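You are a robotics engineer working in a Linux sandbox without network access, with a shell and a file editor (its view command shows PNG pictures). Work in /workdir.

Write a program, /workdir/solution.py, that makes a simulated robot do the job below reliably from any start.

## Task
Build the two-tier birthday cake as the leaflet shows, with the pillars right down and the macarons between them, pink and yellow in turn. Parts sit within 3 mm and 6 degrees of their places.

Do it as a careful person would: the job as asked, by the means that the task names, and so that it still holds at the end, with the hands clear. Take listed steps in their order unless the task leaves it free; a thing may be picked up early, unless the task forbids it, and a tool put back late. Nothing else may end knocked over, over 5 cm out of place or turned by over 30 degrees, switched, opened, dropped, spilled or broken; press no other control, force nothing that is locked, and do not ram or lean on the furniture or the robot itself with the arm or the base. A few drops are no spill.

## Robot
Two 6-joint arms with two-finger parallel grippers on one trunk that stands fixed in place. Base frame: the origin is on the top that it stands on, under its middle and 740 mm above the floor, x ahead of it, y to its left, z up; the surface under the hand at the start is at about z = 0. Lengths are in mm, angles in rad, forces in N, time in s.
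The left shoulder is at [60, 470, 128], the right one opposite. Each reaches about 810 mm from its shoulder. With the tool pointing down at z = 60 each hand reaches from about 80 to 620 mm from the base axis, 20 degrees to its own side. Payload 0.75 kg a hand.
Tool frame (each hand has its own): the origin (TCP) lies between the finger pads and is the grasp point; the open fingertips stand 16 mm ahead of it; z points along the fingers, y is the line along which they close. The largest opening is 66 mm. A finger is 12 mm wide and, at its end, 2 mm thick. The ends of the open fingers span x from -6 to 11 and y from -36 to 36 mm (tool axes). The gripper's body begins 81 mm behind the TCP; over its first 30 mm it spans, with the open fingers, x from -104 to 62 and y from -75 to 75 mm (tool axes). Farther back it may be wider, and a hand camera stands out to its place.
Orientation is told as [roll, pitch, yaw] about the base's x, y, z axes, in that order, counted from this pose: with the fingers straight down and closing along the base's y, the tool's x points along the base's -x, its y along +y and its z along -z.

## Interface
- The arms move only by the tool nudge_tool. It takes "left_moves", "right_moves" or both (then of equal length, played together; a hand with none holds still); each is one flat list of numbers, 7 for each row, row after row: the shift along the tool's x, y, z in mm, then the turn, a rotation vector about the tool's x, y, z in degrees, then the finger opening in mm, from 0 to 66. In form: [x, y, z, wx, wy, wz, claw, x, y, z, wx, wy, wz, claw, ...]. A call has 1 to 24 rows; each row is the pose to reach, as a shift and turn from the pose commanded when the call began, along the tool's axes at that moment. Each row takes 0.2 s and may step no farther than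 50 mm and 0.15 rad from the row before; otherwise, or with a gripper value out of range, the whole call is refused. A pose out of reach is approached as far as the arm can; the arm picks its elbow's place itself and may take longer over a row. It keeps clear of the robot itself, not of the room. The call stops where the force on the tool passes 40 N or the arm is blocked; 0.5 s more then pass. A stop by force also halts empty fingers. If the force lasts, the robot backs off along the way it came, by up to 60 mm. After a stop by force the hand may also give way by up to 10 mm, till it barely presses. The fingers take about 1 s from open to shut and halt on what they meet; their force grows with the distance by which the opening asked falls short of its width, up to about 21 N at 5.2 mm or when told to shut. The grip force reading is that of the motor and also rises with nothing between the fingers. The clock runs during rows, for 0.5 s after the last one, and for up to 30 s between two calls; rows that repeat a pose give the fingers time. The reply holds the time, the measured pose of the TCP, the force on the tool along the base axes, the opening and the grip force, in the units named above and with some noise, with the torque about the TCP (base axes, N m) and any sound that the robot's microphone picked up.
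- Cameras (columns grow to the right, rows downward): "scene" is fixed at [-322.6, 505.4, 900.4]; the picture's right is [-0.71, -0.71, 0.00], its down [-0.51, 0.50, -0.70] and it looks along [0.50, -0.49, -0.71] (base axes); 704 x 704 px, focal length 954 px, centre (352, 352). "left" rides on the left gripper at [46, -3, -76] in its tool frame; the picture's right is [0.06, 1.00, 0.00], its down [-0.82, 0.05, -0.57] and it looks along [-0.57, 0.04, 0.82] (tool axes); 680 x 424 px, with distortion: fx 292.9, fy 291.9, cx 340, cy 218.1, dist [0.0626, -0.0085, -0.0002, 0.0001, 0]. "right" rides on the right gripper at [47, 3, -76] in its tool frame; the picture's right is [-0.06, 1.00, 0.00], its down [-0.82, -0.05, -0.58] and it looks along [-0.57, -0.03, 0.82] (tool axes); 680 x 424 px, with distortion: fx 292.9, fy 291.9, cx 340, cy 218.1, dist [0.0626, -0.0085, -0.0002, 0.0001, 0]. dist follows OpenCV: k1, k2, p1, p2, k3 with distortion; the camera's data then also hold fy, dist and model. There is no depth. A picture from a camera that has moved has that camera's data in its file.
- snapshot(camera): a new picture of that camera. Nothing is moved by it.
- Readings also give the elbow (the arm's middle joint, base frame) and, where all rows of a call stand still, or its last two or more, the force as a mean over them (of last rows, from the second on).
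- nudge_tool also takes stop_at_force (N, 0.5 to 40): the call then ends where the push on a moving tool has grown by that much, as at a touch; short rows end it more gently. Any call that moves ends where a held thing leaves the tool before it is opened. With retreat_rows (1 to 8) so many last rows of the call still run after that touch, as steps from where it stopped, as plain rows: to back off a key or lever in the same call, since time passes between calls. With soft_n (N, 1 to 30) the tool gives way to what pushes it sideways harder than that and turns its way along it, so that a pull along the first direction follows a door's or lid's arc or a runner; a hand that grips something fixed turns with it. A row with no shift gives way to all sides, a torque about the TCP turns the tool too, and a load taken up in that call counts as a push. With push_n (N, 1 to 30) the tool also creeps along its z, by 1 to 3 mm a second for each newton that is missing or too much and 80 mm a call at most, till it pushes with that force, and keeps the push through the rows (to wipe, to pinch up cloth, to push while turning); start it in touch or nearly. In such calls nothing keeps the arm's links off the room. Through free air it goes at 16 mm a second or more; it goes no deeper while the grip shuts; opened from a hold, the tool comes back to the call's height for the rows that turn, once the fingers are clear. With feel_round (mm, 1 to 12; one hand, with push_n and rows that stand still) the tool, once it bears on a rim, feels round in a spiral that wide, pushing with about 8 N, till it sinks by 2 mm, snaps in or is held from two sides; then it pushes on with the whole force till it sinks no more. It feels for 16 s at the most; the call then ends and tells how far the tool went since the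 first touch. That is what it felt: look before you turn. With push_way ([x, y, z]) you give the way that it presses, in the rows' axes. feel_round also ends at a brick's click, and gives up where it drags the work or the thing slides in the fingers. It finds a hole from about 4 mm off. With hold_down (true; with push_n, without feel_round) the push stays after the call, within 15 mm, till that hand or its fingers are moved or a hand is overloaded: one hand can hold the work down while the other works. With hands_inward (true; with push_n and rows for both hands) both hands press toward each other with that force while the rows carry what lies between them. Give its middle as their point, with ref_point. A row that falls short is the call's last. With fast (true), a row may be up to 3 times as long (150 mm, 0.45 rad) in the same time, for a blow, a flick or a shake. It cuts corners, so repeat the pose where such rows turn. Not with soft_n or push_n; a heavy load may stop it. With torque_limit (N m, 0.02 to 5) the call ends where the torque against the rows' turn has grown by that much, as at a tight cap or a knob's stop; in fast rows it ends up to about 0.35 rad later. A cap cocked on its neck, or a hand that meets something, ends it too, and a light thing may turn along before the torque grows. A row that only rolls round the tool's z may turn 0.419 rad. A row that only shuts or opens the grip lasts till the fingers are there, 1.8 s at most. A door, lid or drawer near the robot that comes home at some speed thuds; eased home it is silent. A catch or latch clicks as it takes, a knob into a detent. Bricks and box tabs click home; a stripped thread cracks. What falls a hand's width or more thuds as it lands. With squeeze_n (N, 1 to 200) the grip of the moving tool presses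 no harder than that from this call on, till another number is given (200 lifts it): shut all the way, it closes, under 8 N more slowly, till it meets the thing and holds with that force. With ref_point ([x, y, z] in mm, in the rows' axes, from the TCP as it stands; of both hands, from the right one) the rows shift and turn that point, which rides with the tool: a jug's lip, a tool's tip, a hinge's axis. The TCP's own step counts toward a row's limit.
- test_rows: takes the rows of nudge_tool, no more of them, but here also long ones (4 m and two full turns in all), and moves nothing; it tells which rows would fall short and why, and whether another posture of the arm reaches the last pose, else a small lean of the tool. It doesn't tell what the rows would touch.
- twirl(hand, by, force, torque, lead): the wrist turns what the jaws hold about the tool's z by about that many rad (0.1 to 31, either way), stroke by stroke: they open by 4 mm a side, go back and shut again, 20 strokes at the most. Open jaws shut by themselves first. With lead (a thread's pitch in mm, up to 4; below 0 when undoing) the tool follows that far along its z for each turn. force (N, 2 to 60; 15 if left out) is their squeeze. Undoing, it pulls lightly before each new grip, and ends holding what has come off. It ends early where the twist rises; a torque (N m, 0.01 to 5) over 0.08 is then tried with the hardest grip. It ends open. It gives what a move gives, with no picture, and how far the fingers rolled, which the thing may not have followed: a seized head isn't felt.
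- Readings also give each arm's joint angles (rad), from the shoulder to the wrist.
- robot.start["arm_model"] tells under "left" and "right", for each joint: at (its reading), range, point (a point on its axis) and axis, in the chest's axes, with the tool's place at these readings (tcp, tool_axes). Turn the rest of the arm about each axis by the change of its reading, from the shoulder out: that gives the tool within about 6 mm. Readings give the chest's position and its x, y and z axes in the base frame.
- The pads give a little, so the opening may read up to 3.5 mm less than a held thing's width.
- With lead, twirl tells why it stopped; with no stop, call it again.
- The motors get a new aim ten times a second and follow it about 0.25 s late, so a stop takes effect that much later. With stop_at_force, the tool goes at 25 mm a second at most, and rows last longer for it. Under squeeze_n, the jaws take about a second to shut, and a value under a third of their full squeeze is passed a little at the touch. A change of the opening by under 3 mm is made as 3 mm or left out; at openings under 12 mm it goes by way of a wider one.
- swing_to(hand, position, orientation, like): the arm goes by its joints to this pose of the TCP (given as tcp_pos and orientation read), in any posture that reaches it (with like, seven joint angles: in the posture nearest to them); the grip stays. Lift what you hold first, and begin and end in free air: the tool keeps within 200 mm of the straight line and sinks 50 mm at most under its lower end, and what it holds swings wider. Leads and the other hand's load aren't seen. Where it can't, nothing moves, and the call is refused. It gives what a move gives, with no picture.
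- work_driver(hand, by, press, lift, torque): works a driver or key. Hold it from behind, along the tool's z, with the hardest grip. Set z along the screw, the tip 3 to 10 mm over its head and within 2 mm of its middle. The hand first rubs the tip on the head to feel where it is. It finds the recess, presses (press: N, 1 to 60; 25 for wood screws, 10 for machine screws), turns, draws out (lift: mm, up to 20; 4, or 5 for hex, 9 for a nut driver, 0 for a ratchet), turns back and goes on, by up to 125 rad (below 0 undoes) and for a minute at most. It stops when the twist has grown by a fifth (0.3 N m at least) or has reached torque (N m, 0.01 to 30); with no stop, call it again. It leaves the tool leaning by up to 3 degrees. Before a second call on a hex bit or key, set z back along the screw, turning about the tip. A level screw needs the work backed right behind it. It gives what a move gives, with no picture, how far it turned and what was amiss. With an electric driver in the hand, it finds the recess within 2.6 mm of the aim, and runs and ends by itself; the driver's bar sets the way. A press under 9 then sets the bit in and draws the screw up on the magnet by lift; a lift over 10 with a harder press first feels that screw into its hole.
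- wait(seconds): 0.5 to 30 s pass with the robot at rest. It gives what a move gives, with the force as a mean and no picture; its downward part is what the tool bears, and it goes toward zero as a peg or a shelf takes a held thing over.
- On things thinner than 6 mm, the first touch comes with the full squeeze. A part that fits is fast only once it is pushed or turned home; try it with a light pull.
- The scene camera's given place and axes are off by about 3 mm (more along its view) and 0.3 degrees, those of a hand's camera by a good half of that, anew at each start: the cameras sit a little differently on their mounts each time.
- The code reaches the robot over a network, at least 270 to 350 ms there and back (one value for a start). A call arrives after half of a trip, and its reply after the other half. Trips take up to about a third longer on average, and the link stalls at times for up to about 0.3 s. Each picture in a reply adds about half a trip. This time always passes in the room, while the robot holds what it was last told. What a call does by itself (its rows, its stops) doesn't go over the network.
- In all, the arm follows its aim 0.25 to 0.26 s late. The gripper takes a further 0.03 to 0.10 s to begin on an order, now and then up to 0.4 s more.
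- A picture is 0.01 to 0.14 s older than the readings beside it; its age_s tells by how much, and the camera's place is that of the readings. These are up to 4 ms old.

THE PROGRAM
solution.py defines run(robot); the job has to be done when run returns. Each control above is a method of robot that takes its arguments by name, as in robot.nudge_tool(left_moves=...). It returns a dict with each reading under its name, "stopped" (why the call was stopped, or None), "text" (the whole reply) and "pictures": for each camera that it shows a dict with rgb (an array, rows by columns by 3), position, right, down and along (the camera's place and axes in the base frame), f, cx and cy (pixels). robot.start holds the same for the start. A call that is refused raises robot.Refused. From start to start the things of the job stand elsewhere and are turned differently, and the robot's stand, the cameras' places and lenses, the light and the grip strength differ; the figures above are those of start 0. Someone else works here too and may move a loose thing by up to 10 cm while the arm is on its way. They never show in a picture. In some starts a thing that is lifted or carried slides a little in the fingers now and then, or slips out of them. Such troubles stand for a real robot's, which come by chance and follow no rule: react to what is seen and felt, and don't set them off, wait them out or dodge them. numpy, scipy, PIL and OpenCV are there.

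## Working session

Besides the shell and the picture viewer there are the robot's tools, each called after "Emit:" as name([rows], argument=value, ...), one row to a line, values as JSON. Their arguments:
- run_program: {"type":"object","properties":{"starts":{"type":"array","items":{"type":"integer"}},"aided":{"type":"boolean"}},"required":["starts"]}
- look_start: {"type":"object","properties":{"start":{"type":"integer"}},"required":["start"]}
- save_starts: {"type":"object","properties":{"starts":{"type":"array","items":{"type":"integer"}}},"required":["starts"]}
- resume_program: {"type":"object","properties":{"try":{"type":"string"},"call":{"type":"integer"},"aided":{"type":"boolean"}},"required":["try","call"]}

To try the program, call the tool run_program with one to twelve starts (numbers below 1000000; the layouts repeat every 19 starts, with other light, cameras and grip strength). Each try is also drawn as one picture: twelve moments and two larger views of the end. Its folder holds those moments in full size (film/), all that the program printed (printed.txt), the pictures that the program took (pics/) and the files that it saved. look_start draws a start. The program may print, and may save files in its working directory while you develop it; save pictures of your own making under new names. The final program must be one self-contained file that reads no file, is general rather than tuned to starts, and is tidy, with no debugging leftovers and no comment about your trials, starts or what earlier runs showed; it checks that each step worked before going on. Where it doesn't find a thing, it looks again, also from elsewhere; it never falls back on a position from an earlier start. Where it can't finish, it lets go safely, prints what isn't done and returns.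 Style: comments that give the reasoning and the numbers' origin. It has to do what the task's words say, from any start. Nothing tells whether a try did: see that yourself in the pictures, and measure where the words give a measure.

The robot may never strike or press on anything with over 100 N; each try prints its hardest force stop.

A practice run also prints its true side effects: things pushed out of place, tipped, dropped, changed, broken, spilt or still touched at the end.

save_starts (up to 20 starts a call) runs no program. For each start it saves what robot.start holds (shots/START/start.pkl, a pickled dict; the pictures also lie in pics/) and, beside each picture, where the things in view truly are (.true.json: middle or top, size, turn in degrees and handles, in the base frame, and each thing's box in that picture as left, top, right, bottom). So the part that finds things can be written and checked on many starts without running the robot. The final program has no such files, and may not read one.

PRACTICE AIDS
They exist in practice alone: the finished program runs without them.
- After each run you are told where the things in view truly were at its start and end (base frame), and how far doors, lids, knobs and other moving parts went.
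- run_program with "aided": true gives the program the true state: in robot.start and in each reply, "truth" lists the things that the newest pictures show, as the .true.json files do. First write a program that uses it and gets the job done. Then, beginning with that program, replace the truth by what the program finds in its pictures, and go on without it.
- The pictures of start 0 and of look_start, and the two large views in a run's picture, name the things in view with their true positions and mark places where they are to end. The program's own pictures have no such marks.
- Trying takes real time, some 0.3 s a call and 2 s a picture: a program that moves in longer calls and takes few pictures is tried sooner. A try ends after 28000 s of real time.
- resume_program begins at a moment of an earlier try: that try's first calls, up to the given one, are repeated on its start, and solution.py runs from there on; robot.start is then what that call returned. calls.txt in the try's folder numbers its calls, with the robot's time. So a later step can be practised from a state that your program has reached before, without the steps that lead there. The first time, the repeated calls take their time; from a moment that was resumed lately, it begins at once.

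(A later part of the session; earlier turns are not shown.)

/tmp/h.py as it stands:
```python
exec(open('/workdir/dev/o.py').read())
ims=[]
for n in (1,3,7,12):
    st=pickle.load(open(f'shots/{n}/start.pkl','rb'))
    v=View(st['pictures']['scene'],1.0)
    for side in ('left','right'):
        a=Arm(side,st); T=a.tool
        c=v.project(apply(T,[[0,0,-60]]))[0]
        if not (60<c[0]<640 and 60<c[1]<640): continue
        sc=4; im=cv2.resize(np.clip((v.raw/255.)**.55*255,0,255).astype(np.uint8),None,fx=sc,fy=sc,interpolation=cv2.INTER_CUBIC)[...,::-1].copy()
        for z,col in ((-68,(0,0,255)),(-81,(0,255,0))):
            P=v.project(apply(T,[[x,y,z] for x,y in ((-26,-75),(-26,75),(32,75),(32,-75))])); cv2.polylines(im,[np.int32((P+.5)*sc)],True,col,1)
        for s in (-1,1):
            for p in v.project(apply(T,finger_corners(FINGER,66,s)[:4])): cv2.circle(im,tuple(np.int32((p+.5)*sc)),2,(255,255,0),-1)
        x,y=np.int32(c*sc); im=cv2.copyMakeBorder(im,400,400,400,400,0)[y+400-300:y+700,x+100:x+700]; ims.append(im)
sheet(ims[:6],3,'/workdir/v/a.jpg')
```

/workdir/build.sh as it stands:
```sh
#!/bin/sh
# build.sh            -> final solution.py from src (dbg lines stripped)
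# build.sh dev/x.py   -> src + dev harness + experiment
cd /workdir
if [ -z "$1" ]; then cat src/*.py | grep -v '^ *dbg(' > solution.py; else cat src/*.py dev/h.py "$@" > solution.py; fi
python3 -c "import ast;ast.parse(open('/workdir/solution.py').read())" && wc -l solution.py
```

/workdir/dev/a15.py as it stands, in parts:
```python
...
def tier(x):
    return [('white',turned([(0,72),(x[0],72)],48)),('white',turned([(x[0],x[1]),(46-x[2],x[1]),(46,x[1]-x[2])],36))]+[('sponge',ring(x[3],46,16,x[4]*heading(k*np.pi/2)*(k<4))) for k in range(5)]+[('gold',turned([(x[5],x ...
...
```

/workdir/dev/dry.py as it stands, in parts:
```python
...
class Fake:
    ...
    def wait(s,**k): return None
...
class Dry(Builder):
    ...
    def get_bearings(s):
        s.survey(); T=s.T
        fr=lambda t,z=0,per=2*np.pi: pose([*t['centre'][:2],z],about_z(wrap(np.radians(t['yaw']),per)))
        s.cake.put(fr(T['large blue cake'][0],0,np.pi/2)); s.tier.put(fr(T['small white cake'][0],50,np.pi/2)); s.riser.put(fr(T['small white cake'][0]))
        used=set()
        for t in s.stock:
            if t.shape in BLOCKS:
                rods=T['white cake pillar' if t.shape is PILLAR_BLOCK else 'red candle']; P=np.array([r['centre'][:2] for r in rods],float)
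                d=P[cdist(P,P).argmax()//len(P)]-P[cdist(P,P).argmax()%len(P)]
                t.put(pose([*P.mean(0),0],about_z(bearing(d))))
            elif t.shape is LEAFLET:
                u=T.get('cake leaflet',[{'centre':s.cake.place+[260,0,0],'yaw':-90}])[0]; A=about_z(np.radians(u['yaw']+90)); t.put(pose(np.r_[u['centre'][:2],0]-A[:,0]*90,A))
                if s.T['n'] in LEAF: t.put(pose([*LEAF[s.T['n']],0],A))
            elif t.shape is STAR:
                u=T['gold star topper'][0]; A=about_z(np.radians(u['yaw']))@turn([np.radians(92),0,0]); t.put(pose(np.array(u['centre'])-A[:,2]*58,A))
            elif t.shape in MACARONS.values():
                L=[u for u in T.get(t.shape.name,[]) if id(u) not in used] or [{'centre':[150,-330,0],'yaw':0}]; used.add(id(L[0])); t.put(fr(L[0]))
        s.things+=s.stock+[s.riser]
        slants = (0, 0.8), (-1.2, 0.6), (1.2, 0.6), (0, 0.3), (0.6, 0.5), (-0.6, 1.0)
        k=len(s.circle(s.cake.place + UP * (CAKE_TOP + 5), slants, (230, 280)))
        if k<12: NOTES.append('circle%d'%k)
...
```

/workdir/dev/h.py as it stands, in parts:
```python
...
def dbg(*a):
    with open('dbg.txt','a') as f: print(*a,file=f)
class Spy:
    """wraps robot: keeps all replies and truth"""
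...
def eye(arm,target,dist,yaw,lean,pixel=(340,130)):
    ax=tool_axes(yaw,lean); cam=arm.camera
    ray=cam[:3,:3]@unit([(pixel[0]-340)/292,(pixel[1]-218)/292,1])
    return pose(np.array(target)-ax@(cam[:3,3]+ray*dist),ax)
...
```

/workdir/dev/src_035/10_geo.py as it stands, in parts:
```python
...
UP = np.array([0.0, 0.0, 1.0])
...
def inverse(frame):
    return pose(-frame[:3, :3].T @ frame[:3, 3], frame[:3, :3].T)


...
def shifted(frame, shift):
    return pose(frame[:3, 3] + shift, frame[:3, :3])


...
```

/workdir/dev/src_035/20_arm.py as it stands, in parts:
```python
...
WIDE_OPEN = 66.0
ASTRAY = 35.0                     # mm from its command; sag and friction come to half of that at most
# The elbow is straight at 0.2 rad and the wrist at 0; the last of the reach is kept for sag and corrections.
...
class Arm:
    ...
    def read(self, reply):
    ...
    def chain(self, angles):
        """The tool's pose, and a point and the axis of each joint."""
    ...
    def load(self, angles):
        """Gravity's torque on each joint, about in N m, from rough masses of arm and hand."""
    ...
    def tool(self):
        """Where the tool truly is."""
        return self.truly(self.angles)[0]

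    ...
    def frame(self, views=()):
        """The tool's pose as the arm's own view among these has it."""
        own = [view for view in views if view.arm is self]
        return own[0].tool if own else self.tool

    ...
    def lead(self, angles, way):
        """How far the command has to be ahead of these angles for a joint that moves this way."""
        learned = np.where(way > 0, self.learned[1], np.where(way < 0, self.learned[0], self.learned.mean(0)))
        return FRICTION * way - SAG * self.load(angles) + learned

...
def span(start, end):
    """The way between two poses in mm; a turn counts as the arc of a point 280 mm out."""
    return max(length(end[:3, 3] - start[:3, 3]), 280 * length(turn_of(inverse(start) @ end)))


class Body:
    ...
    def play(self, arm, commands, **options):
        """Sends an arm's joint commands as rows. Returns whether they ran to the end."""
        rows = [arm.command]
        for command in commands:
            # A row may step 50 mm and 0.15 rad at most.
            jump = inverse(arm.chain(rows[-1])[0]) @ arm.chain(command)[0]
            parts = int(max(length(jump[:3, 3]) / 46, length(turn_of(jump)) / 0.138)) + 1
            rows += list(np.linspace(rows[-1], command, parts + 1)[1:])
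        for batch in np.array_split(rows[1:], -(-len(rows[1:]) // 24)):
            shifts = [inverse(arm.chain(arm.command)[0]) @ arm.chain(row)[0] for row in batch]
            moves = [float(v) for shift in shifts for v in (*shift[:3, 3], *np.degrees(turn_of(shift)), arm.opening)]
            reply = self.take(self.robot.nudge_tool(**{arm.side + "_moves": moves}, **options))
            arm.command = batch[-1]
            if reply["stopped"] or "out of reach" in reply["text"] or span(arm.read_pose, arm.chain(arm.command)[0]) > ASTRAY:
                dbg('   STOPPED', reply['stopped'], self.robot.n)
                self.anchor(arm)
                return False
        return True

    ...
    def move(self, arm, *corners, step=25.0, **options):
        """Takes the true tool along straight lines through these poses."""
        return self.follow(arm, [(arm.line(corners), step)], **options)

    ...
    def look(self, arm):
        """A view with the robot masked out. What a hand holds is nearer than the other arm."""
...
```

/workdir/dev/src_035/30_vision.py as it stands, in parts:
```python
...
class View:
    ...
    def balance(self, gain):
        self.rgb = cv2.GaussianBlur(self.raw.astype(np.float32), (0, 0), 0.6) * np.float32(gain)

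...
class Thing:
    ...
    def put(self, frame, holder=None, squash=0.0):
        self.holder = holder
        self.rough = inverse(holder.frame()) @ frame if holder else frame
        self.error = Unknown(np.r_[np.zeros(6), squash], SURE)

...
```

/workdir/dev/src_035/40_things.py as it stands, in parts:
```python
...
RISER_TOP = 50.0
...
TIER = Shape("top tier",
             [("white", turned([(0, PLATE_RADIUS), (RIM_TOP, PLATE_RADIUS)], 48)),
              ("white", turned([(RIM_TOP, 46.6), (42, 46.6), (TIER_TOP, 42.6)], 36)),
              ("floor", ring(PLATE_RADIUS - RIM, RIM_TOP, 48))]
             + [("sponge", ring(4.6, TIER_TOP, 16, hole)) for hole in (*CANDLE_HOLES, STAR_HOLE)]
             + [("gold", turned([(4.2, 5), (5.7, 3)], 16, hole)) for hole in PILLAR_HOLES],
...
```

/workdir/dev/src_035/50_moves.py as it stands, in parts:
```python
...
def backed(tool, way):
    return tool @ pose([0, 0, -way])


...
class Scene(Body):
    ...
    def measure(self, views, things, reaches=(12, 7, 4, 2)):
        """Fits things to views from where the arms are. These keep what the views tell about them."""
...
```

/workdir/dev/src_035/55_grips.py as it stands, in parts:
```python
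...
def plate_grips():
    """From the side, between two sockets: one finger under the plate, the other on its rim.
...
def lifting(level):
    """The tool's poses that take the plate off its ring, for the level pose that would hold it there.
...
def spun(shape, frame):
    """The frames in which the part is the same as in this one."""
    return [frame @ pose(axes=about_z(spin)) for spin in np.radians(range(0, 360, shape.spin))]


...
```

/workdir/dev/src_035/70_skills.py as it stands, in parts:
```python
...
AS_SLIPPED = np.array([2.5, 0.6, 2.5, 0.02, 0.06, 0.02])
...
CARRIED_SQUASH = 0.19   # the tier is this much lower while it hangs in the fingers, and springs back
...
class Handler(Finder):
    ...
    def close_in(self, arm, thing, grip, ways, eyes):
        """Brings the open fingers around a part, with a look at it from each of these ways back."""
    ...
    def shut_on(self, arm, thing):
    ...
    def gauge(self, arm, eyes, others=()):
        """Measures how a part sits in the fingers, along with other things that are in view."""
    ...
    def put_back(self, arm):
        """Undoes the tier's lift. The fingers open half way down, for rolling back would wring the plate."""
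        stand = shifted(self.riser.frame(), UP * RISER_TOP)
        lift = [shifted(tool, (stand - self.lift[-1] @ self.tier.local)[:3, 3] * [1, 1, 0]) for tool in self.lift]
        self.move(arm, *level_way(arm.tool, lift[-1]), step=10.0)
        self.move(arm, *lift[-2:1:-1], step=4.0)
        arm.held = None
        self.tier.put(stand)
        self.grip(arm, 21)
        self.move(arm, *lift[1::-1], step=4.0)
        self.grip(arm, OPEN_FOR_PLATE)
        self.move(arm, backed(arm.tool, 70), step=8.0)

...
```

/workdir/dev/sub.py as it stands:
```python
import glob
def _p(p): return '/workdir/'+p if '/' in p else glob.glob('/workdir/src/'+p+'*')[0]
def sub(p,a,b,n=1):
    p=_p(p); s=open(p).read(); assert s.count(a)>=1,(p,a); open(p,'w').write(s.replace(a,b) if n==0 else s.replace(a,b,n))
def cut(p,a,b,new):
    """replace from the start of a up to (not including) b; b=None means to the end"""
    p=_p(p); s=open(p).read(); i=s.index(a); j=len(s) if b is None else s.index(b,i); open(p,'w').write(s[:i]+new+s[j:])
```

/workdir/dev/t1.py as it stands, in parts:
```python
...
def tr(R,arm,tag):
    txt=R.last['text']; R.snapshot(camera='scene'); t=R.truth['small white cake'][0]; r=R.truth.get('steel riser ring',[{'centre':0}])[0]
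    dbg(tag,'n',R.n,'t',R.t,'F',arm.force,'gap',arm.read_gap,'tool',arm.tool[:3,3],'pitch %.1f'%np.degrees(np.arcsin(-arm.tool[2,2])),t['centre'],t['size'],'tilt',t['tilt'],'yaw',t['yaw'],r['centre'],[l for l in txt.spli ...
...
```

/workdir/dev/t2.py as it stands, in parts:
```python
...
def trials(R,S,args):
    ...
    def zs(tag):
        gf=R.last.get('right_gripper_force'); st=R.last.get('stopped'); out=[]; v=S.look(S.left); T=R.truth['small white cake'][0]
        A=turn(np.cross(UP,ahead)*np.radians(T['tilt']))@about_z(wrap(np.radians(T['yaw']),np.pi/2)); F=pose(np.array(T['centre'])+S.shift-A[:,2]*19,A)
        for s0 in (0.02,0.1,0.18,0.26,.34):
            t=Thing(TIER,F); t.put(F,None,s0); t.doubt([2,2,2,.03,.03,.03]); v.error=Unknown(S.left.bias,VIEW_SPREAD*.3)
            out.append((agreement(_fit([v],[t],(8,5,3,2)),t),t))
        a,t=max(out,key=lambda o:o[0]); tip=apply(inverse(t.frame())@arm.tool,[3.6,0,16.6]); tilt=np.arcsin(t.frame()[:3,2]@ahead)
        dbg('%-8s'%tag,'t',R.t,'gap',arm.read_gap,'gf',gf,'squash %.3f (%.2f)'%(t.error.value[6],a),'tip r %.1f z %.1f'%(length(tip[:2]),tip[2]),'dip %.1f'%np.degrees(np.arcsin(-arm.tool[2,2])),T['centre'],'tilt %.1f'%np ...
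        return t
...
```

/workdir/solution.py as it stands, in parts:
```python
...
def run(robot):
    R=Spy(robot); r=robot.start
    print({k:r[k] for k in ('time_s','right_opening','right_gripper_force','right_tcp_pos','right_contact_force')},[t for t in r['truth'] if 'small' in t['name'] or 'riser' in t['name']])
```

```bash
cd /workdir && cat > /tmp/ed.py <<'E'
exec(open('/workdir/dev/sub.py').read())
sub('20_','''            if reply["stopped"] or "out of reach" in reply["text"] or span(arm.read_pose, arm.chain(arm.command)[0]) > ASTRAY:''',
'''            sagged = arm.chain(arm.command - arm.lead(arm.angles, np.zeros(6)))[0]
            if reply["stopped"] or "out of reach" in reply["text"] or span(arm.read_pose, sagged) > ASTRAY:''')
sub('20_','''ASTRAY = 35.0                     # mm from its command; sag and friction come to half of that at most''','''ASTRAY = 40.0                     # mm from where it should have come to; friction makes half of that at full reach''')
sub('70_','''        stand = shifted(self.riser.frame(), UP * RISER_TOP)
        lift = [shifted(tool, (stand - self.lift[-1] @ self.tier.local)[:3, 3] * [1, 1, 0]) for tool in self.lift]
''','''        stand, lift = shifted(self.riser.frame(), UP * RISER_TOP), self.lift
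''')
E
python3 /tmp/ed.py; cat > dev/e22.py <<'E'
def tt(R):
    t=R.truth['small white cake'][0]; r=R.truth.get('steel riser ring',[{}])[0]
    return 'tier %s tilt %s yaw %s riser %s'%(t['centre'],t['tilt'],t['yaw'],r.get('centre'))
def run(robot):
    R=Spy(robot); S,V,th,T=load('/workdir/runs/035_start62/rec061.pkl'); S.robot=R; R.truth.update(T)
    for v in V: v.cached=(None,None); v.balance(v.arm.gain)
    arm=S.right; tier=S.tier; f0=tier.frame()
    grip=min([f@g for g in plate_grips() for f in spun(TIER,np.eye(4))],key=lambda g:span(backed(lifting(f0@g)[0],30),arm.tool))
    S.measure(V,th)
    take=S.take
    def logged(o):
        take(o); dbg('      t %.1f gap %.1f gf %.1f z %.1f'%(o['time_s'],o['right_opening'],o['right_gripper_force'],arm.tool[2,3]),o['stopped']); return o
    S.take=logged
    eyes=[arm,S.left]
    for k in range(5):
        if k: S.close_in(arm,tier,inverse(tier.frame())@lifting(tier.frame()@grip)[0],(70,30),eyes)
        else: S.move(arm,lifting(tier.frame()@grip)[0],step=8.0)
        S.lift=lift=lifting(tier.frame()@grip); dbg('--- lift',k,tt(R))
        S.shut_on(arm,tier)
        for stages in ((lift[1:3], lift[3:]) if k==0 else (lift[1:3],lift[3:4],lift[4:5],lift[5:])):
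            S.move(arm,*stages,step=3.0); S.take(R.wait(seconds=1.5))
        arm.hold=(inverse(grip),AS_SLIPPED); tier.put(arm.tool@inverse(grip),arm,CARRIED_SQUASH); S.gauge(arm,eyes)
        dbg('held',tt(R),tier.error.value[6]); S.put_back(arm); S.look(S.left); dbg('back',tt(R))
E
sed -i 's/^def run(robot):\n    R=Spy//' dev/e22.py; ./build.sh dev/e22.py
```

```text
2253 solution.py
```

Emit:
resume_program(try="035_start62", call=323, aided=true)

```text
start 62: the program crashed; ended at 714 s after 9 calls; force stops 0; side effects: tc upper is still touched; picture: runs/038_start62/film.png
truly, at the start (base frame, mm): large blue cake middle [223.0, 12.0, 35.0], turned -90.0 degrees; white cake pillar middle [133.0, 321.0, 59.0], turned -60.0 degrees; white cake pillar middle [156.0, 282.0, 59.0], turned -60.0 degrees; white cake pillar middle [179.0, 243.0, 59.0], turned -60.0 degrees; white cake pillar middle [202.0, 204.0, 59.0], turned -60.0 degrees; pink macaron middle [119.0, -168.0, 11.0], turned -81.0 degrees; yellow macaron middle [236.0, -153.0, 11.0], turned 92.0 degrees; pink macaron middle [61.0, -297.0, 11.0], turned -10.0 degrees; yellow macaron middle [289.0, -360.0, 11.0], turned -66.0 degrees; small white cake middle [277.0, -246.0, 69.0], turned -93.0 degrees; red candle middle [283.0, 365.0, 45.0], turned -85.0 degrees; red candle middle [286.0, 326.0, 45.0], turned -85.0 degrees; red candle middle [293.0, 246.0, 45.0], turned -85.0 degrees; red candle middle [297.0, 206.0, 45.0], turned -85.0 degrees; gold star topper middle [393.0, 118.0, 6.0], turned -39.0 degrees; cake leaflet middle [544.0, -50.0, 133.0], turned -89.0 degrees
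truly, at the end (base frame, mm): large blue cake middle [223.0, 12.0, 35.0], turned -90.0 degrees; white cake pillar middle [262.0, 52.0, 67.0], turned -180.0 degrees; white cake pillar middle [184.0, -29.0, 67.0], turned 107.0 degrees; white cake pillar middle [262.0, -28.0, 67.0], turned 122.0 degrees; yellow macaron middle [150.0, 12.0, 81.0], turned 151.0 degrees; pink macaron middle [223.0, -61.0, 81.0], turned 124.0 degrees; yellow macaron middle [295.0, 12.0, 81.0], turned -66.0 degrees; small white cake middle [278.0, -247.0, 100.0], turned -93.0 degrees; red candle middle [283.0, 365.0, 45.0], turned -85.0 degrees; red candle middle [286.0, 326.0, 45.0], turned -85.0 degrees; red candle middle [293.0, 246.0, 45.0], turned -85.0 degrees; red candle middle [297.0, 206.0, 45.0], turned -85.0 degrees; gold star topper middle [393.0, 118.0, 6.0], turned -39.0 degrees; steel riser ring middle [277.0, -247.0, 25.0], turned -93.0 degrees; cake leaflet middle [544.0, -50.0, 133.0], turned -89.0 degrees; lid middle [590.0, -550.0, 93.0], turned -102.0 degrees
Traceback (most recent call last):
  File "solution.py", line 2252, in run
    arm.hold=(inverse(grip),AS_SLIPPED); tier.put(arm.tool@inverse(grip),arm,CARRIED_SQUASH); S.gauge(arm,eyes)
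                                                                                              ~~~~~~~^^^^^^^^^^
  File "solution.py", line 1773, in gauge
    dbg('      gauge', record(self, views, [thing, *others]), (was := arm.hold[0]) is None or '')
                       ~~~~~~^^^^^^^^^^^^^^^^^^^^^^^^^^^^^^^
  File "solution.py", line 2226, in record
    RECS.append(0); nm='rec%03d.pkl'%len(RECS); dump((S,views,things,dict(S.robot.truth)),nm); return nm
                                                ~~~~^^^^^^^^^^^^^^^^^^^^^^^^^^^^^^^^^^^^^^^^^
  File "solution.py", line 2187, in dump
    with open(name,'wb') as f: P(f).dump(obj)
                               ~~~~~~~~~^^^^^
AttributeError: Can't get local object 'run.<locals>.logged'
```

```bash
cd /workdir && grep -v -E '~~|fit0|rec0|hyp' runs/038_start62/dbg.txt | cut -c1-150 | awk '/^      t /{printf "[%s %s %s] ",$4,$6,$8; next}{print ""; print}'
```

```text
[26.7 0.0 58.6] 
--- lift 0 tier [277.0, -246.0, 69.0] tilt 0 yaw -93.0 riser [277.0, -246.0, 25.0]
[10.8 3.7 57.7] [10.0 4.9 70.0] [10.0 4.0 70.0] [12.8 5.8 80.4] [13.2 6.7 96.7] [13.2 6.1 96.8] 
```

```bash
cd /workdir && echo "== 68"; grep -v '~~MOVED' runs/035_start68/dbg.txt | grep -B9 'SETBACK' | cut -c1-200; grep -v '~~MOVED' runs/035_start68/dbg.txt | sed -n '/SETBACK/,$p' | grep -m1 -A8 PICK | cut -c1-200; sed -n '194,206p' runs/035_start68/calls.txt | tr '\n' ';'; echo; echo "== 72"; grep -v '~~MOVED' runs/035_start72/dbg.txt | grep -B11 'SETBACK' | cut -c1-200; grep MOVED runs/035_start72/dbg.txt | grep candle | head -5;  echo "== 70"; grep -v '~~MOVED' runs/035_start70/dbg.txt | sed -n '/STEP 10/,$p' | grep -v -E 'cand \[|test |rec[0-9]' | cut -c1-190 | head -120
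```

```text
== 68
   choice 6.8 
PICK pink macaron left h14/30s call 191 361.8
      close rec034.pkl
      fit033 pink macaron 0.93
      close rec035.pkl
      fit034 pink macaron 1.00
      close rec036.pkl
      fit035 pink macaron 0.99
   around [-1.26  1.52 -3.82] TRUE [152.0, -164.0, 11.0] tilt 0 yaw -155.0 est-true [ 9.2 -1.7 -0.5]
!!! SETBACK the fingers do not get around the pink macaron call 205 t 385.6
PICK pink macaron left h14/30s call 229 439.0
      close rec037.pkl
      fit036 pink macaron 0.96
      close rec038.pkl
      fit037 pink macaron 1.00
      close rec039.pkl
      fit038 pink macaron 0.98
   around [-0.17  0.1  -0.25] TRUE [152.0, -164.0, 11.0] tilt 0 yaw -155.0 est-true [ 8.8 -1.2 -0.5]
      gauge rec040.pkl 
194 373.0 s nudge_tool;195 373.3 s snapshot;196 375.4 s nudge_tool;197 375.7 s snapshot;198 377.6 s nudge_tool;199 378.0 s snapshot;200 379.8 s nudge_tool;201 380.9 s nudge_tool;202 381.9 s nudge_tool;203 383.0 s nudge_tool;204 384.0 s nudge_tool;205 385.6 s nudge_tool;206 387.0 s wait;
== 72
=== STEP 11 call 443 t 848.6 real 1048 cpu 112
   choice 4.4 
PICK candle right h43/58 call 443 848.6
      close rec094.pkl
      fit093 candle 0.85
      close rec095.pkl
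      fit094 candle 0.85
      close rec096.pkl
      fit095 candle 0.85
   around [-0.04 -0.39 -0.62] TRUE [433.0, 162.0, 45.0] tilt 0 yaw -64.0 est-true [ 2.3 -2.8 -0.5]
   shut at 13.0
!!! SETBACK the fingers did not get the candle call 457 t 877.1
   ~~MOVED red candle [284. -15. 217.] by 288 call 428
   ~~MOVED red candle [250.  55. 329.] by 136 call 492
   ~~MOVED red candle [226. -15. 220.] by 58 call 493
   ~~MOVED red candle [253.  15. 220.] by 40 call 565
   ~~MOVED red candle [227.  38. 350.] by 35 call 600
== 70
=== STEP 10 call 383 t 719.5 real 932 cpu 106
   choice 7.9 
PICK candle left h43/58 call 383 719.5
      fit075 candle 0.61
      fit076 candle 0.54
      fit077 candle 0.47
   around [-0.19  0.15 -0.47] TRUE [495.0, 287.0, 45.0] tilt 0 yaw -107.0 est-true [ 1.4 -7.9 -0.5]
      hyp  0.53
      fit078 candle 0.55
      slip [ 0.12 -0.16 -1.48] [ 0.32 -0.26 -0.02] gap 6.7
      hyp  0.34
      fit079 candle 0.38 top tier 0.88 star 0.89
      slip [ 0.36 -0.06 -1.57] [-0.09 -0.34  0.03] gap 6.3
   miss [ 1.   32.78  0.31] agree 0.38 0.88 TRUE [355.0, -25.0, 222.0] tilt 1 yaw -117.0 est-true [-1.9 -6.5 -3. ]
      hyp  0.35
      fit080 candle 0.31 top tier 0.88 star 0.89
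      slip [-1.17  0.1  -2.15] [-0.    0.54  0.01] gap 6.3
   miss [ 2.95 24.98  1.04] agree 0.31 0.88 TRUE [353.0, -25.0, 215.0] tilt 1 yaw -117.0 est-true [-2.6 -8.5 -3.8]
      hyp  0.32
      fit081 candle 0.30 top tier 0.88 star 0.88
      slip [-1.62  0.16 -2.62] [-0.04  0.45  0.02] gap 6.3
   miss [ 0.51 26.78  0.15] agree 0.30 0.88 TRUE [357.0, -22.0, 218.0] tilt 1 yaw -117.0 est-true [-4.  -8.7 -5. ]
   lowered 17.0 [1.12 0.55 0.38] [ 4.5 -4.2  1.1] TRUE [357.0, -21.0, 209.0] tilt 0 yaw -117.0 est-true [-3.2 -9.6 -5.4]
   lowered 9.0 [0.21 0.53 5.5 ] [ 4.7 -4.3  2.3] TRUE [356.0, -22.0, 206.0] tilt 0 yaw -117.0 est-true [-3.1 -8.7 -5.3]
      hyp  0.45
      fit082 candle 0.31 top tier 0.88 star 0.88
      slip [-0.71 -0.21 -2.1 ] [-0.25  0.23  0.  ] gap 6.3
   miss [ 3.17 24.4   0.14] agree 0.31 0.88 TRUE [357.0, -21.0, 215.0] tilt 0 yaw -117.0 est-true [-2.4 -8.1 -4.4]
      hyp  0.34
      fit083 candle 0.29 top tier 0.88 star 0.88
      slip [-0.55 -0.22 -2.12] [-0.32  0.2  -0.  ] gap 6.3
!!! SETBACK the candle is not to be seen in the fingers call 426 t 793.2
=== STEP 10 call 451 t 849.0 real 1065 cpu 123
      hyp  0.42
      fit084 candle 0.41 top tier 0.84 star 0.95
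      slip [ 0.18 -0.84 -1.65] [-0.62 -0.1   0.  ] gap 6.3
   miss [ 0.71 38.25  0.6 ] agree 0.41 0.84 TRUE [350.0, -22.0, 228.0] tilt 1 yaw -87.0 est-true [ 3.2 -9.3 -3.6]
      hyp  0.35
      fit085 candle 0.34 top tier 0.86 star 0.97
      slip [ 0.38 -0.86 -1.47] [-0.62 -0.16 -0.  ] gap 6.3
   miss [ 0.67 26.36  0.16] agree 0.34 0.86 TRUE [349.0, -23.0, 215.0] tilt 0 yaw -87.0 est-true [ 2.9 -8.8 -2.5]
   lowered 17.0 [-0.01  0.12  1.39] [ 0.3 -0.9  2. ] TRUE [350.0, -23.0, 207.0] tilt 1 yaw -87.0 est-true [ 2.6 -8.8 -2.4]
   lowered 9.0 [-0.65  0.45  3.51] [0.2 0.3 4.6] TRUE [349.0, -22.0, 201.0] tilt 1 yaw -87.0 est-true [ 3.  -9.6 -2.3]
   lowered 1.0 [ 0.2  -0.94  8.07] [0.2 0.7 7.8] TRUE [350.0, -24.0, 198.0] tilt 1 yaw -87.0 est-true [ 2.9 -9.1 -2.7]
      hyp  0.34
      fit086 candle 0.31 top tier 0.87 star 0.94
      slip [ 0.26 -0.84 -1.58] [-0.64 -0.12 -0.  ] gap 6.3
   miss [ 0.69 24.76  0.14] agree 0.31 0.87 TRUE [350.0, -22.0, 213.0] tilt 1 yaw -87.0 est-true [  1.9 -10.   -2.1]
   lowered 17.0 [1.67 1.39 2.  ] [ 0.  -1.6  1.7] TRUE [351.0, -21.0, 208.0] tilt 1 yaw -87.0 est-true [ 3.3 -9.4 -2.8]
   lowered 9.0 [0.9  0.52 5.6 ] [ 1.1 -0.2  4.1] TRUE [350.0, -22.0, 203.0] tilt 1 yaw -87.0 est-true [ 3.4 -9.4 -2.2]
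      hyp SLIPPED 0.56
      fit087 candle 0.54 top tier 0.87 star 0.95
      slip [ 6.11 -1.76  0.91] [ -3.9  -10.9   -0.24] gap 6.3
   miss [ 7.1  28.12 11.1 ] agree 0.54 0.87 TRUE [350.0, -22.0, 214.0] tilt 0 yaw -87.0 est-true [ 3.3 -3.   0.3]
      hyp  0.58
      fit088 candle 0.58 top tier 0.85 star 0.98
      slip [-0.28 -0.09  0.01] [ 0.52  0.35 -0.09] gap 6.3
   miss [ 0.44 24.18  1.21] agree 0.58 0.85 TRUE [348.0, -29.0, 210.0] tilt 11 yaw -86.0 est-true [ 4.2 -3.4  0.4]
   lowered 17.0 [ 0.01 -0.01  3.62] [-0.3 -0.6  2.2] TRUE [348.0, -29.0, 206.0] tilt 12 yaw -86.0 est-true [ 4.5 -3.2  0.8]
   lowered 9.0 [-0.49  0.1   6.21] [-0.1  1.6  4.7] TRUE [348.0, -29.0, 201.0] tilt 13 yaw -86.0 est-true [ 4.  -3.2  0.4]
      hyp  0.58
      fit089 candle 0.59 top tier 0.83 star 0.98
      slip [-0.31 -0.    0.18] [ 0.39  1.   -0.06] gap 6.3
   miss [ 0.27 25.71  0.59] agree 0.59 0.83 TRUE [349.0, -29.0, 212.0] tilt 12 yaw -86.0 est-true [ 3.5 -3.  -0.1]
   lowered 17.0 [-1.39  0.95  3.15] [ 0.5 -0.2  2.4] TRUE [347.0, -29.0, 206.0] tilt 12 yaw -86.0 est-true [ 4.2 -2.4  0.3]
   lowered 9.0 [ 0.12 -1.06  5.7 ] [0.2 0.3 4.8] TRUE [348.0, -31.0, 200.0] tilt 12 yaw -85.0 est-true [ 4.6 -2.5  0.9]
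      hyp  0.60
      fit090 candle 0.59 top tier 0.83 star 0.97
      slip [-0.39 -0.05 -0.01] [ 0.31  0.06 -0.08] gap 6.3
   miss [ 0.56 25.64  0.93] agree 0.59 0.83 TRUE [348.0, -29.0, 211.0] tilt 11 yaw -86.0 est-true [ 4.1 -2.9  0.8]
   lowered 17.0 [ 0.41 -0.65  2.68] [-1.5 -0.6  3.5] TRUE [349.0, -30.0, 205.0] tilt 13 yaw -86.0 est-true [ 4.1 -2.9  0.9]
   lowered 9.0 [ 0.44 -0.12  4.72] [-0.2  0.1  5.3] TRUE [349.0, -29.0, 200.0] tilt 13 yaw -85.0 est-true [ 4.1 -3.4 -0.1]
      hyp  0.59
      fit091 candle 0.61 top tier 0.82 star 0.96
      slip [ 0.44 -0.13  0.15] [ 0.21  0.76 -0.08] gap 6.3
   miss [ 1.08 26.54  0.6 ] agree 0.61 0.82 TRUE [348.0, -29.0, 212.0] tilt 12 yaw -86.0 est-true [ 4.5 -2.1  0.7]
   lowered 17.0 [-0.57  0.31  1.99] [-0.4  0.   3.5] TRUE [348.0, -30.0, 205.0] tilt 12 yaw -85.0 est-true [ 4.2 -1.9  0.2]
   lowered 9.0 [-0.34 -0.69  5.03] [0.3 0.2 5.7] TRUE [348.0, -30.0, 199.0] tilt 12 yaw -85.0 est-true [ 4.4 -3.   1.2]
      hyp  0.60
      fit092 candle 0.60 top tier 0.83 star 0.98
      slip [ 0.2 -0.1  0.1] [ 0.05  0.41 -0.03] gap 6.3
   miss [ 1.06 25.01  0.48] agree 0.60 0.83 TRUE [348.0, -30.0, 211.0] tilt 11 yaw -85.0 est-true [ 4.4 -3.   0.2]
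   lowered 17.0 [-0.64 -0.44  1.96] [-0.4 -0.8  2.2] TRUE [348.0, -30.0, 205.0] tilt 12 yaw -85.0 est-true [ 4.  -2.6  0.1]
   lowered 9.0 [ 0.31 -1.05  4.6 ] [-0.4  1.2  5.7] TRUE [349.0, -30.0, 199.0] tilt 12 yaw -85.0 est-true [ 4.  -3.2  0.8]
!!! SETBACK the candle could not be aimed at its place call 505 t 938.0
=== STEP 10 call 531 t 998.0 real 1278 cpu 152
      hyp  0.62
      fit093 candle 0.64 top tier 0.94 star 0.82
      slip [ 1.59 -0.64  1.17] [ 2.36  8.07 -0.12] gap 5.9
   miss [ 1.68 33.67  7.93] agree 0.64 0.94 TRUE [351.0, -30.0, 219.0] tilt 11 yaw -115.0 est-true [ 3.7 -1.5  0.9]
      hyp  0.66
      fit094 candle 0.64 top tier 0.92 star 0.81
      slip [ 0.88 -0.46  1.07] [ 2.25  7.09 -0.25] gap 5.9
   miss [ 1.06 25.41  1.12] agree 0.64 0.92 TRUE [349.0, -30.0, 211.0] tilt 3 yaw -115.0 est-true [ 3.3 -2.6  0.6]
   lowered 17.0 [ 0.24  1.12 -3.3 ] [-1.2 -0.1 -0.6] TRUE [350.0, -28.0, 199.0] tilt 4 yaw -115.0 est-true [ 3.2 -2.6  0.9]
   lowered 9.0 [ 0.52 -0.68 -2.58] [ 4.1 -3.9  1.3] TRUE [350.0, -30.0, 192.0] tilt 4 yaw -114.0 est-true [ 3.5 -2.5  0.6]
   lowered 1.0 [-0.4  -0.36  0.26] [-0.9  0.6  1.6] TRUE [349.0, -30.0, 187.0] tilt 5 yaw -115.0 est-true [ 3.6 -2.2  0.4]
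      fit095 top tier 0.93 candle 0.86
   seated candle [29.61 -0.08 25.11] [-0.34 -0.04  0.  ] squash -0.000 agree 0.86 0.93 TRUE [348.0, -31.0, 186.0] tilt 0 yaw -114.0 est-true [ 4.7 -0.4  0.9]
=== STEP 11 call 546 t 1041.0 real 1327 cpu 155
   choice 1.2 STOPOVER
PICK candle left h43/30 call 546 1041.0
      fit096 candle 0.90
      fit097 candle 0.93
      fit098 candle 0.90
   around [ 0.54  0.71 -0.05] TRUE [483.0, 249.0, 45.0] tilt 0 yaw -107.0 est-true [ 7.2  0.4 -0.5]
      hyp  0.86
      fit099 candle 0.86
      slip [-0.05  0.31  1.86] [ 0.69 -0.41  0.  ] gap 8.5
      hyp  0.72
      fit100 candle 0.73 top tier 0.92 candle 0.70 star 0.89
      slip [-0.17  0.42  2.01] [ 0.62 -0.03 -0.  ] gap 8.5
   miss [ 1.92 37.77  0.28] agree 0.73 0.92 TRUE [290.0, -35.0, 222.0] tilt 2 yaw -156.0 est-true [ 3.7 -0.4  1.9]
      hyp  0.74
      fit101 candle 0.79 top tier 0.90 candle 0.65 star 0.84
      slip [-0.15  0.39  1.95] [ 0.59  0.1  -0.01] gap 8.5
   miss [ 1.11 24.81  0.22] agree 0.79 0.90 TRUE [288.0, -33.0, 208.0] tilt 2 yaw -156.0 est-true [ 3.9 -0.9  2.9]
      hyp  0.77
      fit102 candle 0.76 top tier 0.90 candle 0.67 star 0.87
      slip [-0.23  0.53  2.  ] [ 0.62  0.16 -0.01] gap 8.5
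```

```bash
cd /workdir && ls && wc -l src/* && cat build.sh
```

```text
build.sh
dev
pics
runs
shots
solution.py
src
start0
tab.py
v
v_list.txt
   116 src/10_geo.py
   322 src/20_arm.py
   375 src/30_vision.py
   233 src/40_things.py
   180 src/50_moves.py
   173 src/55_grips.py
   220 src/60_find.py
   327 src/70_skills.py
   176 src/80_job.py
  2122 total
#!/bin/sh
# build.sh            -> final solution.py from src (dbg lines stripped)
# build.sh dev/x.py   -> src + dev harness + experiment
cd /workdir
if [ -z "$1" ]; then cat src/*.py | grep -v '^ *dbg(' > solution.py; else cat src/*.py dev/h.py "$@" > solution.py; fi
python3 -c "import ast;ast.parse(open('/workdir/solution.py').read())" && wc -l solution.py
```

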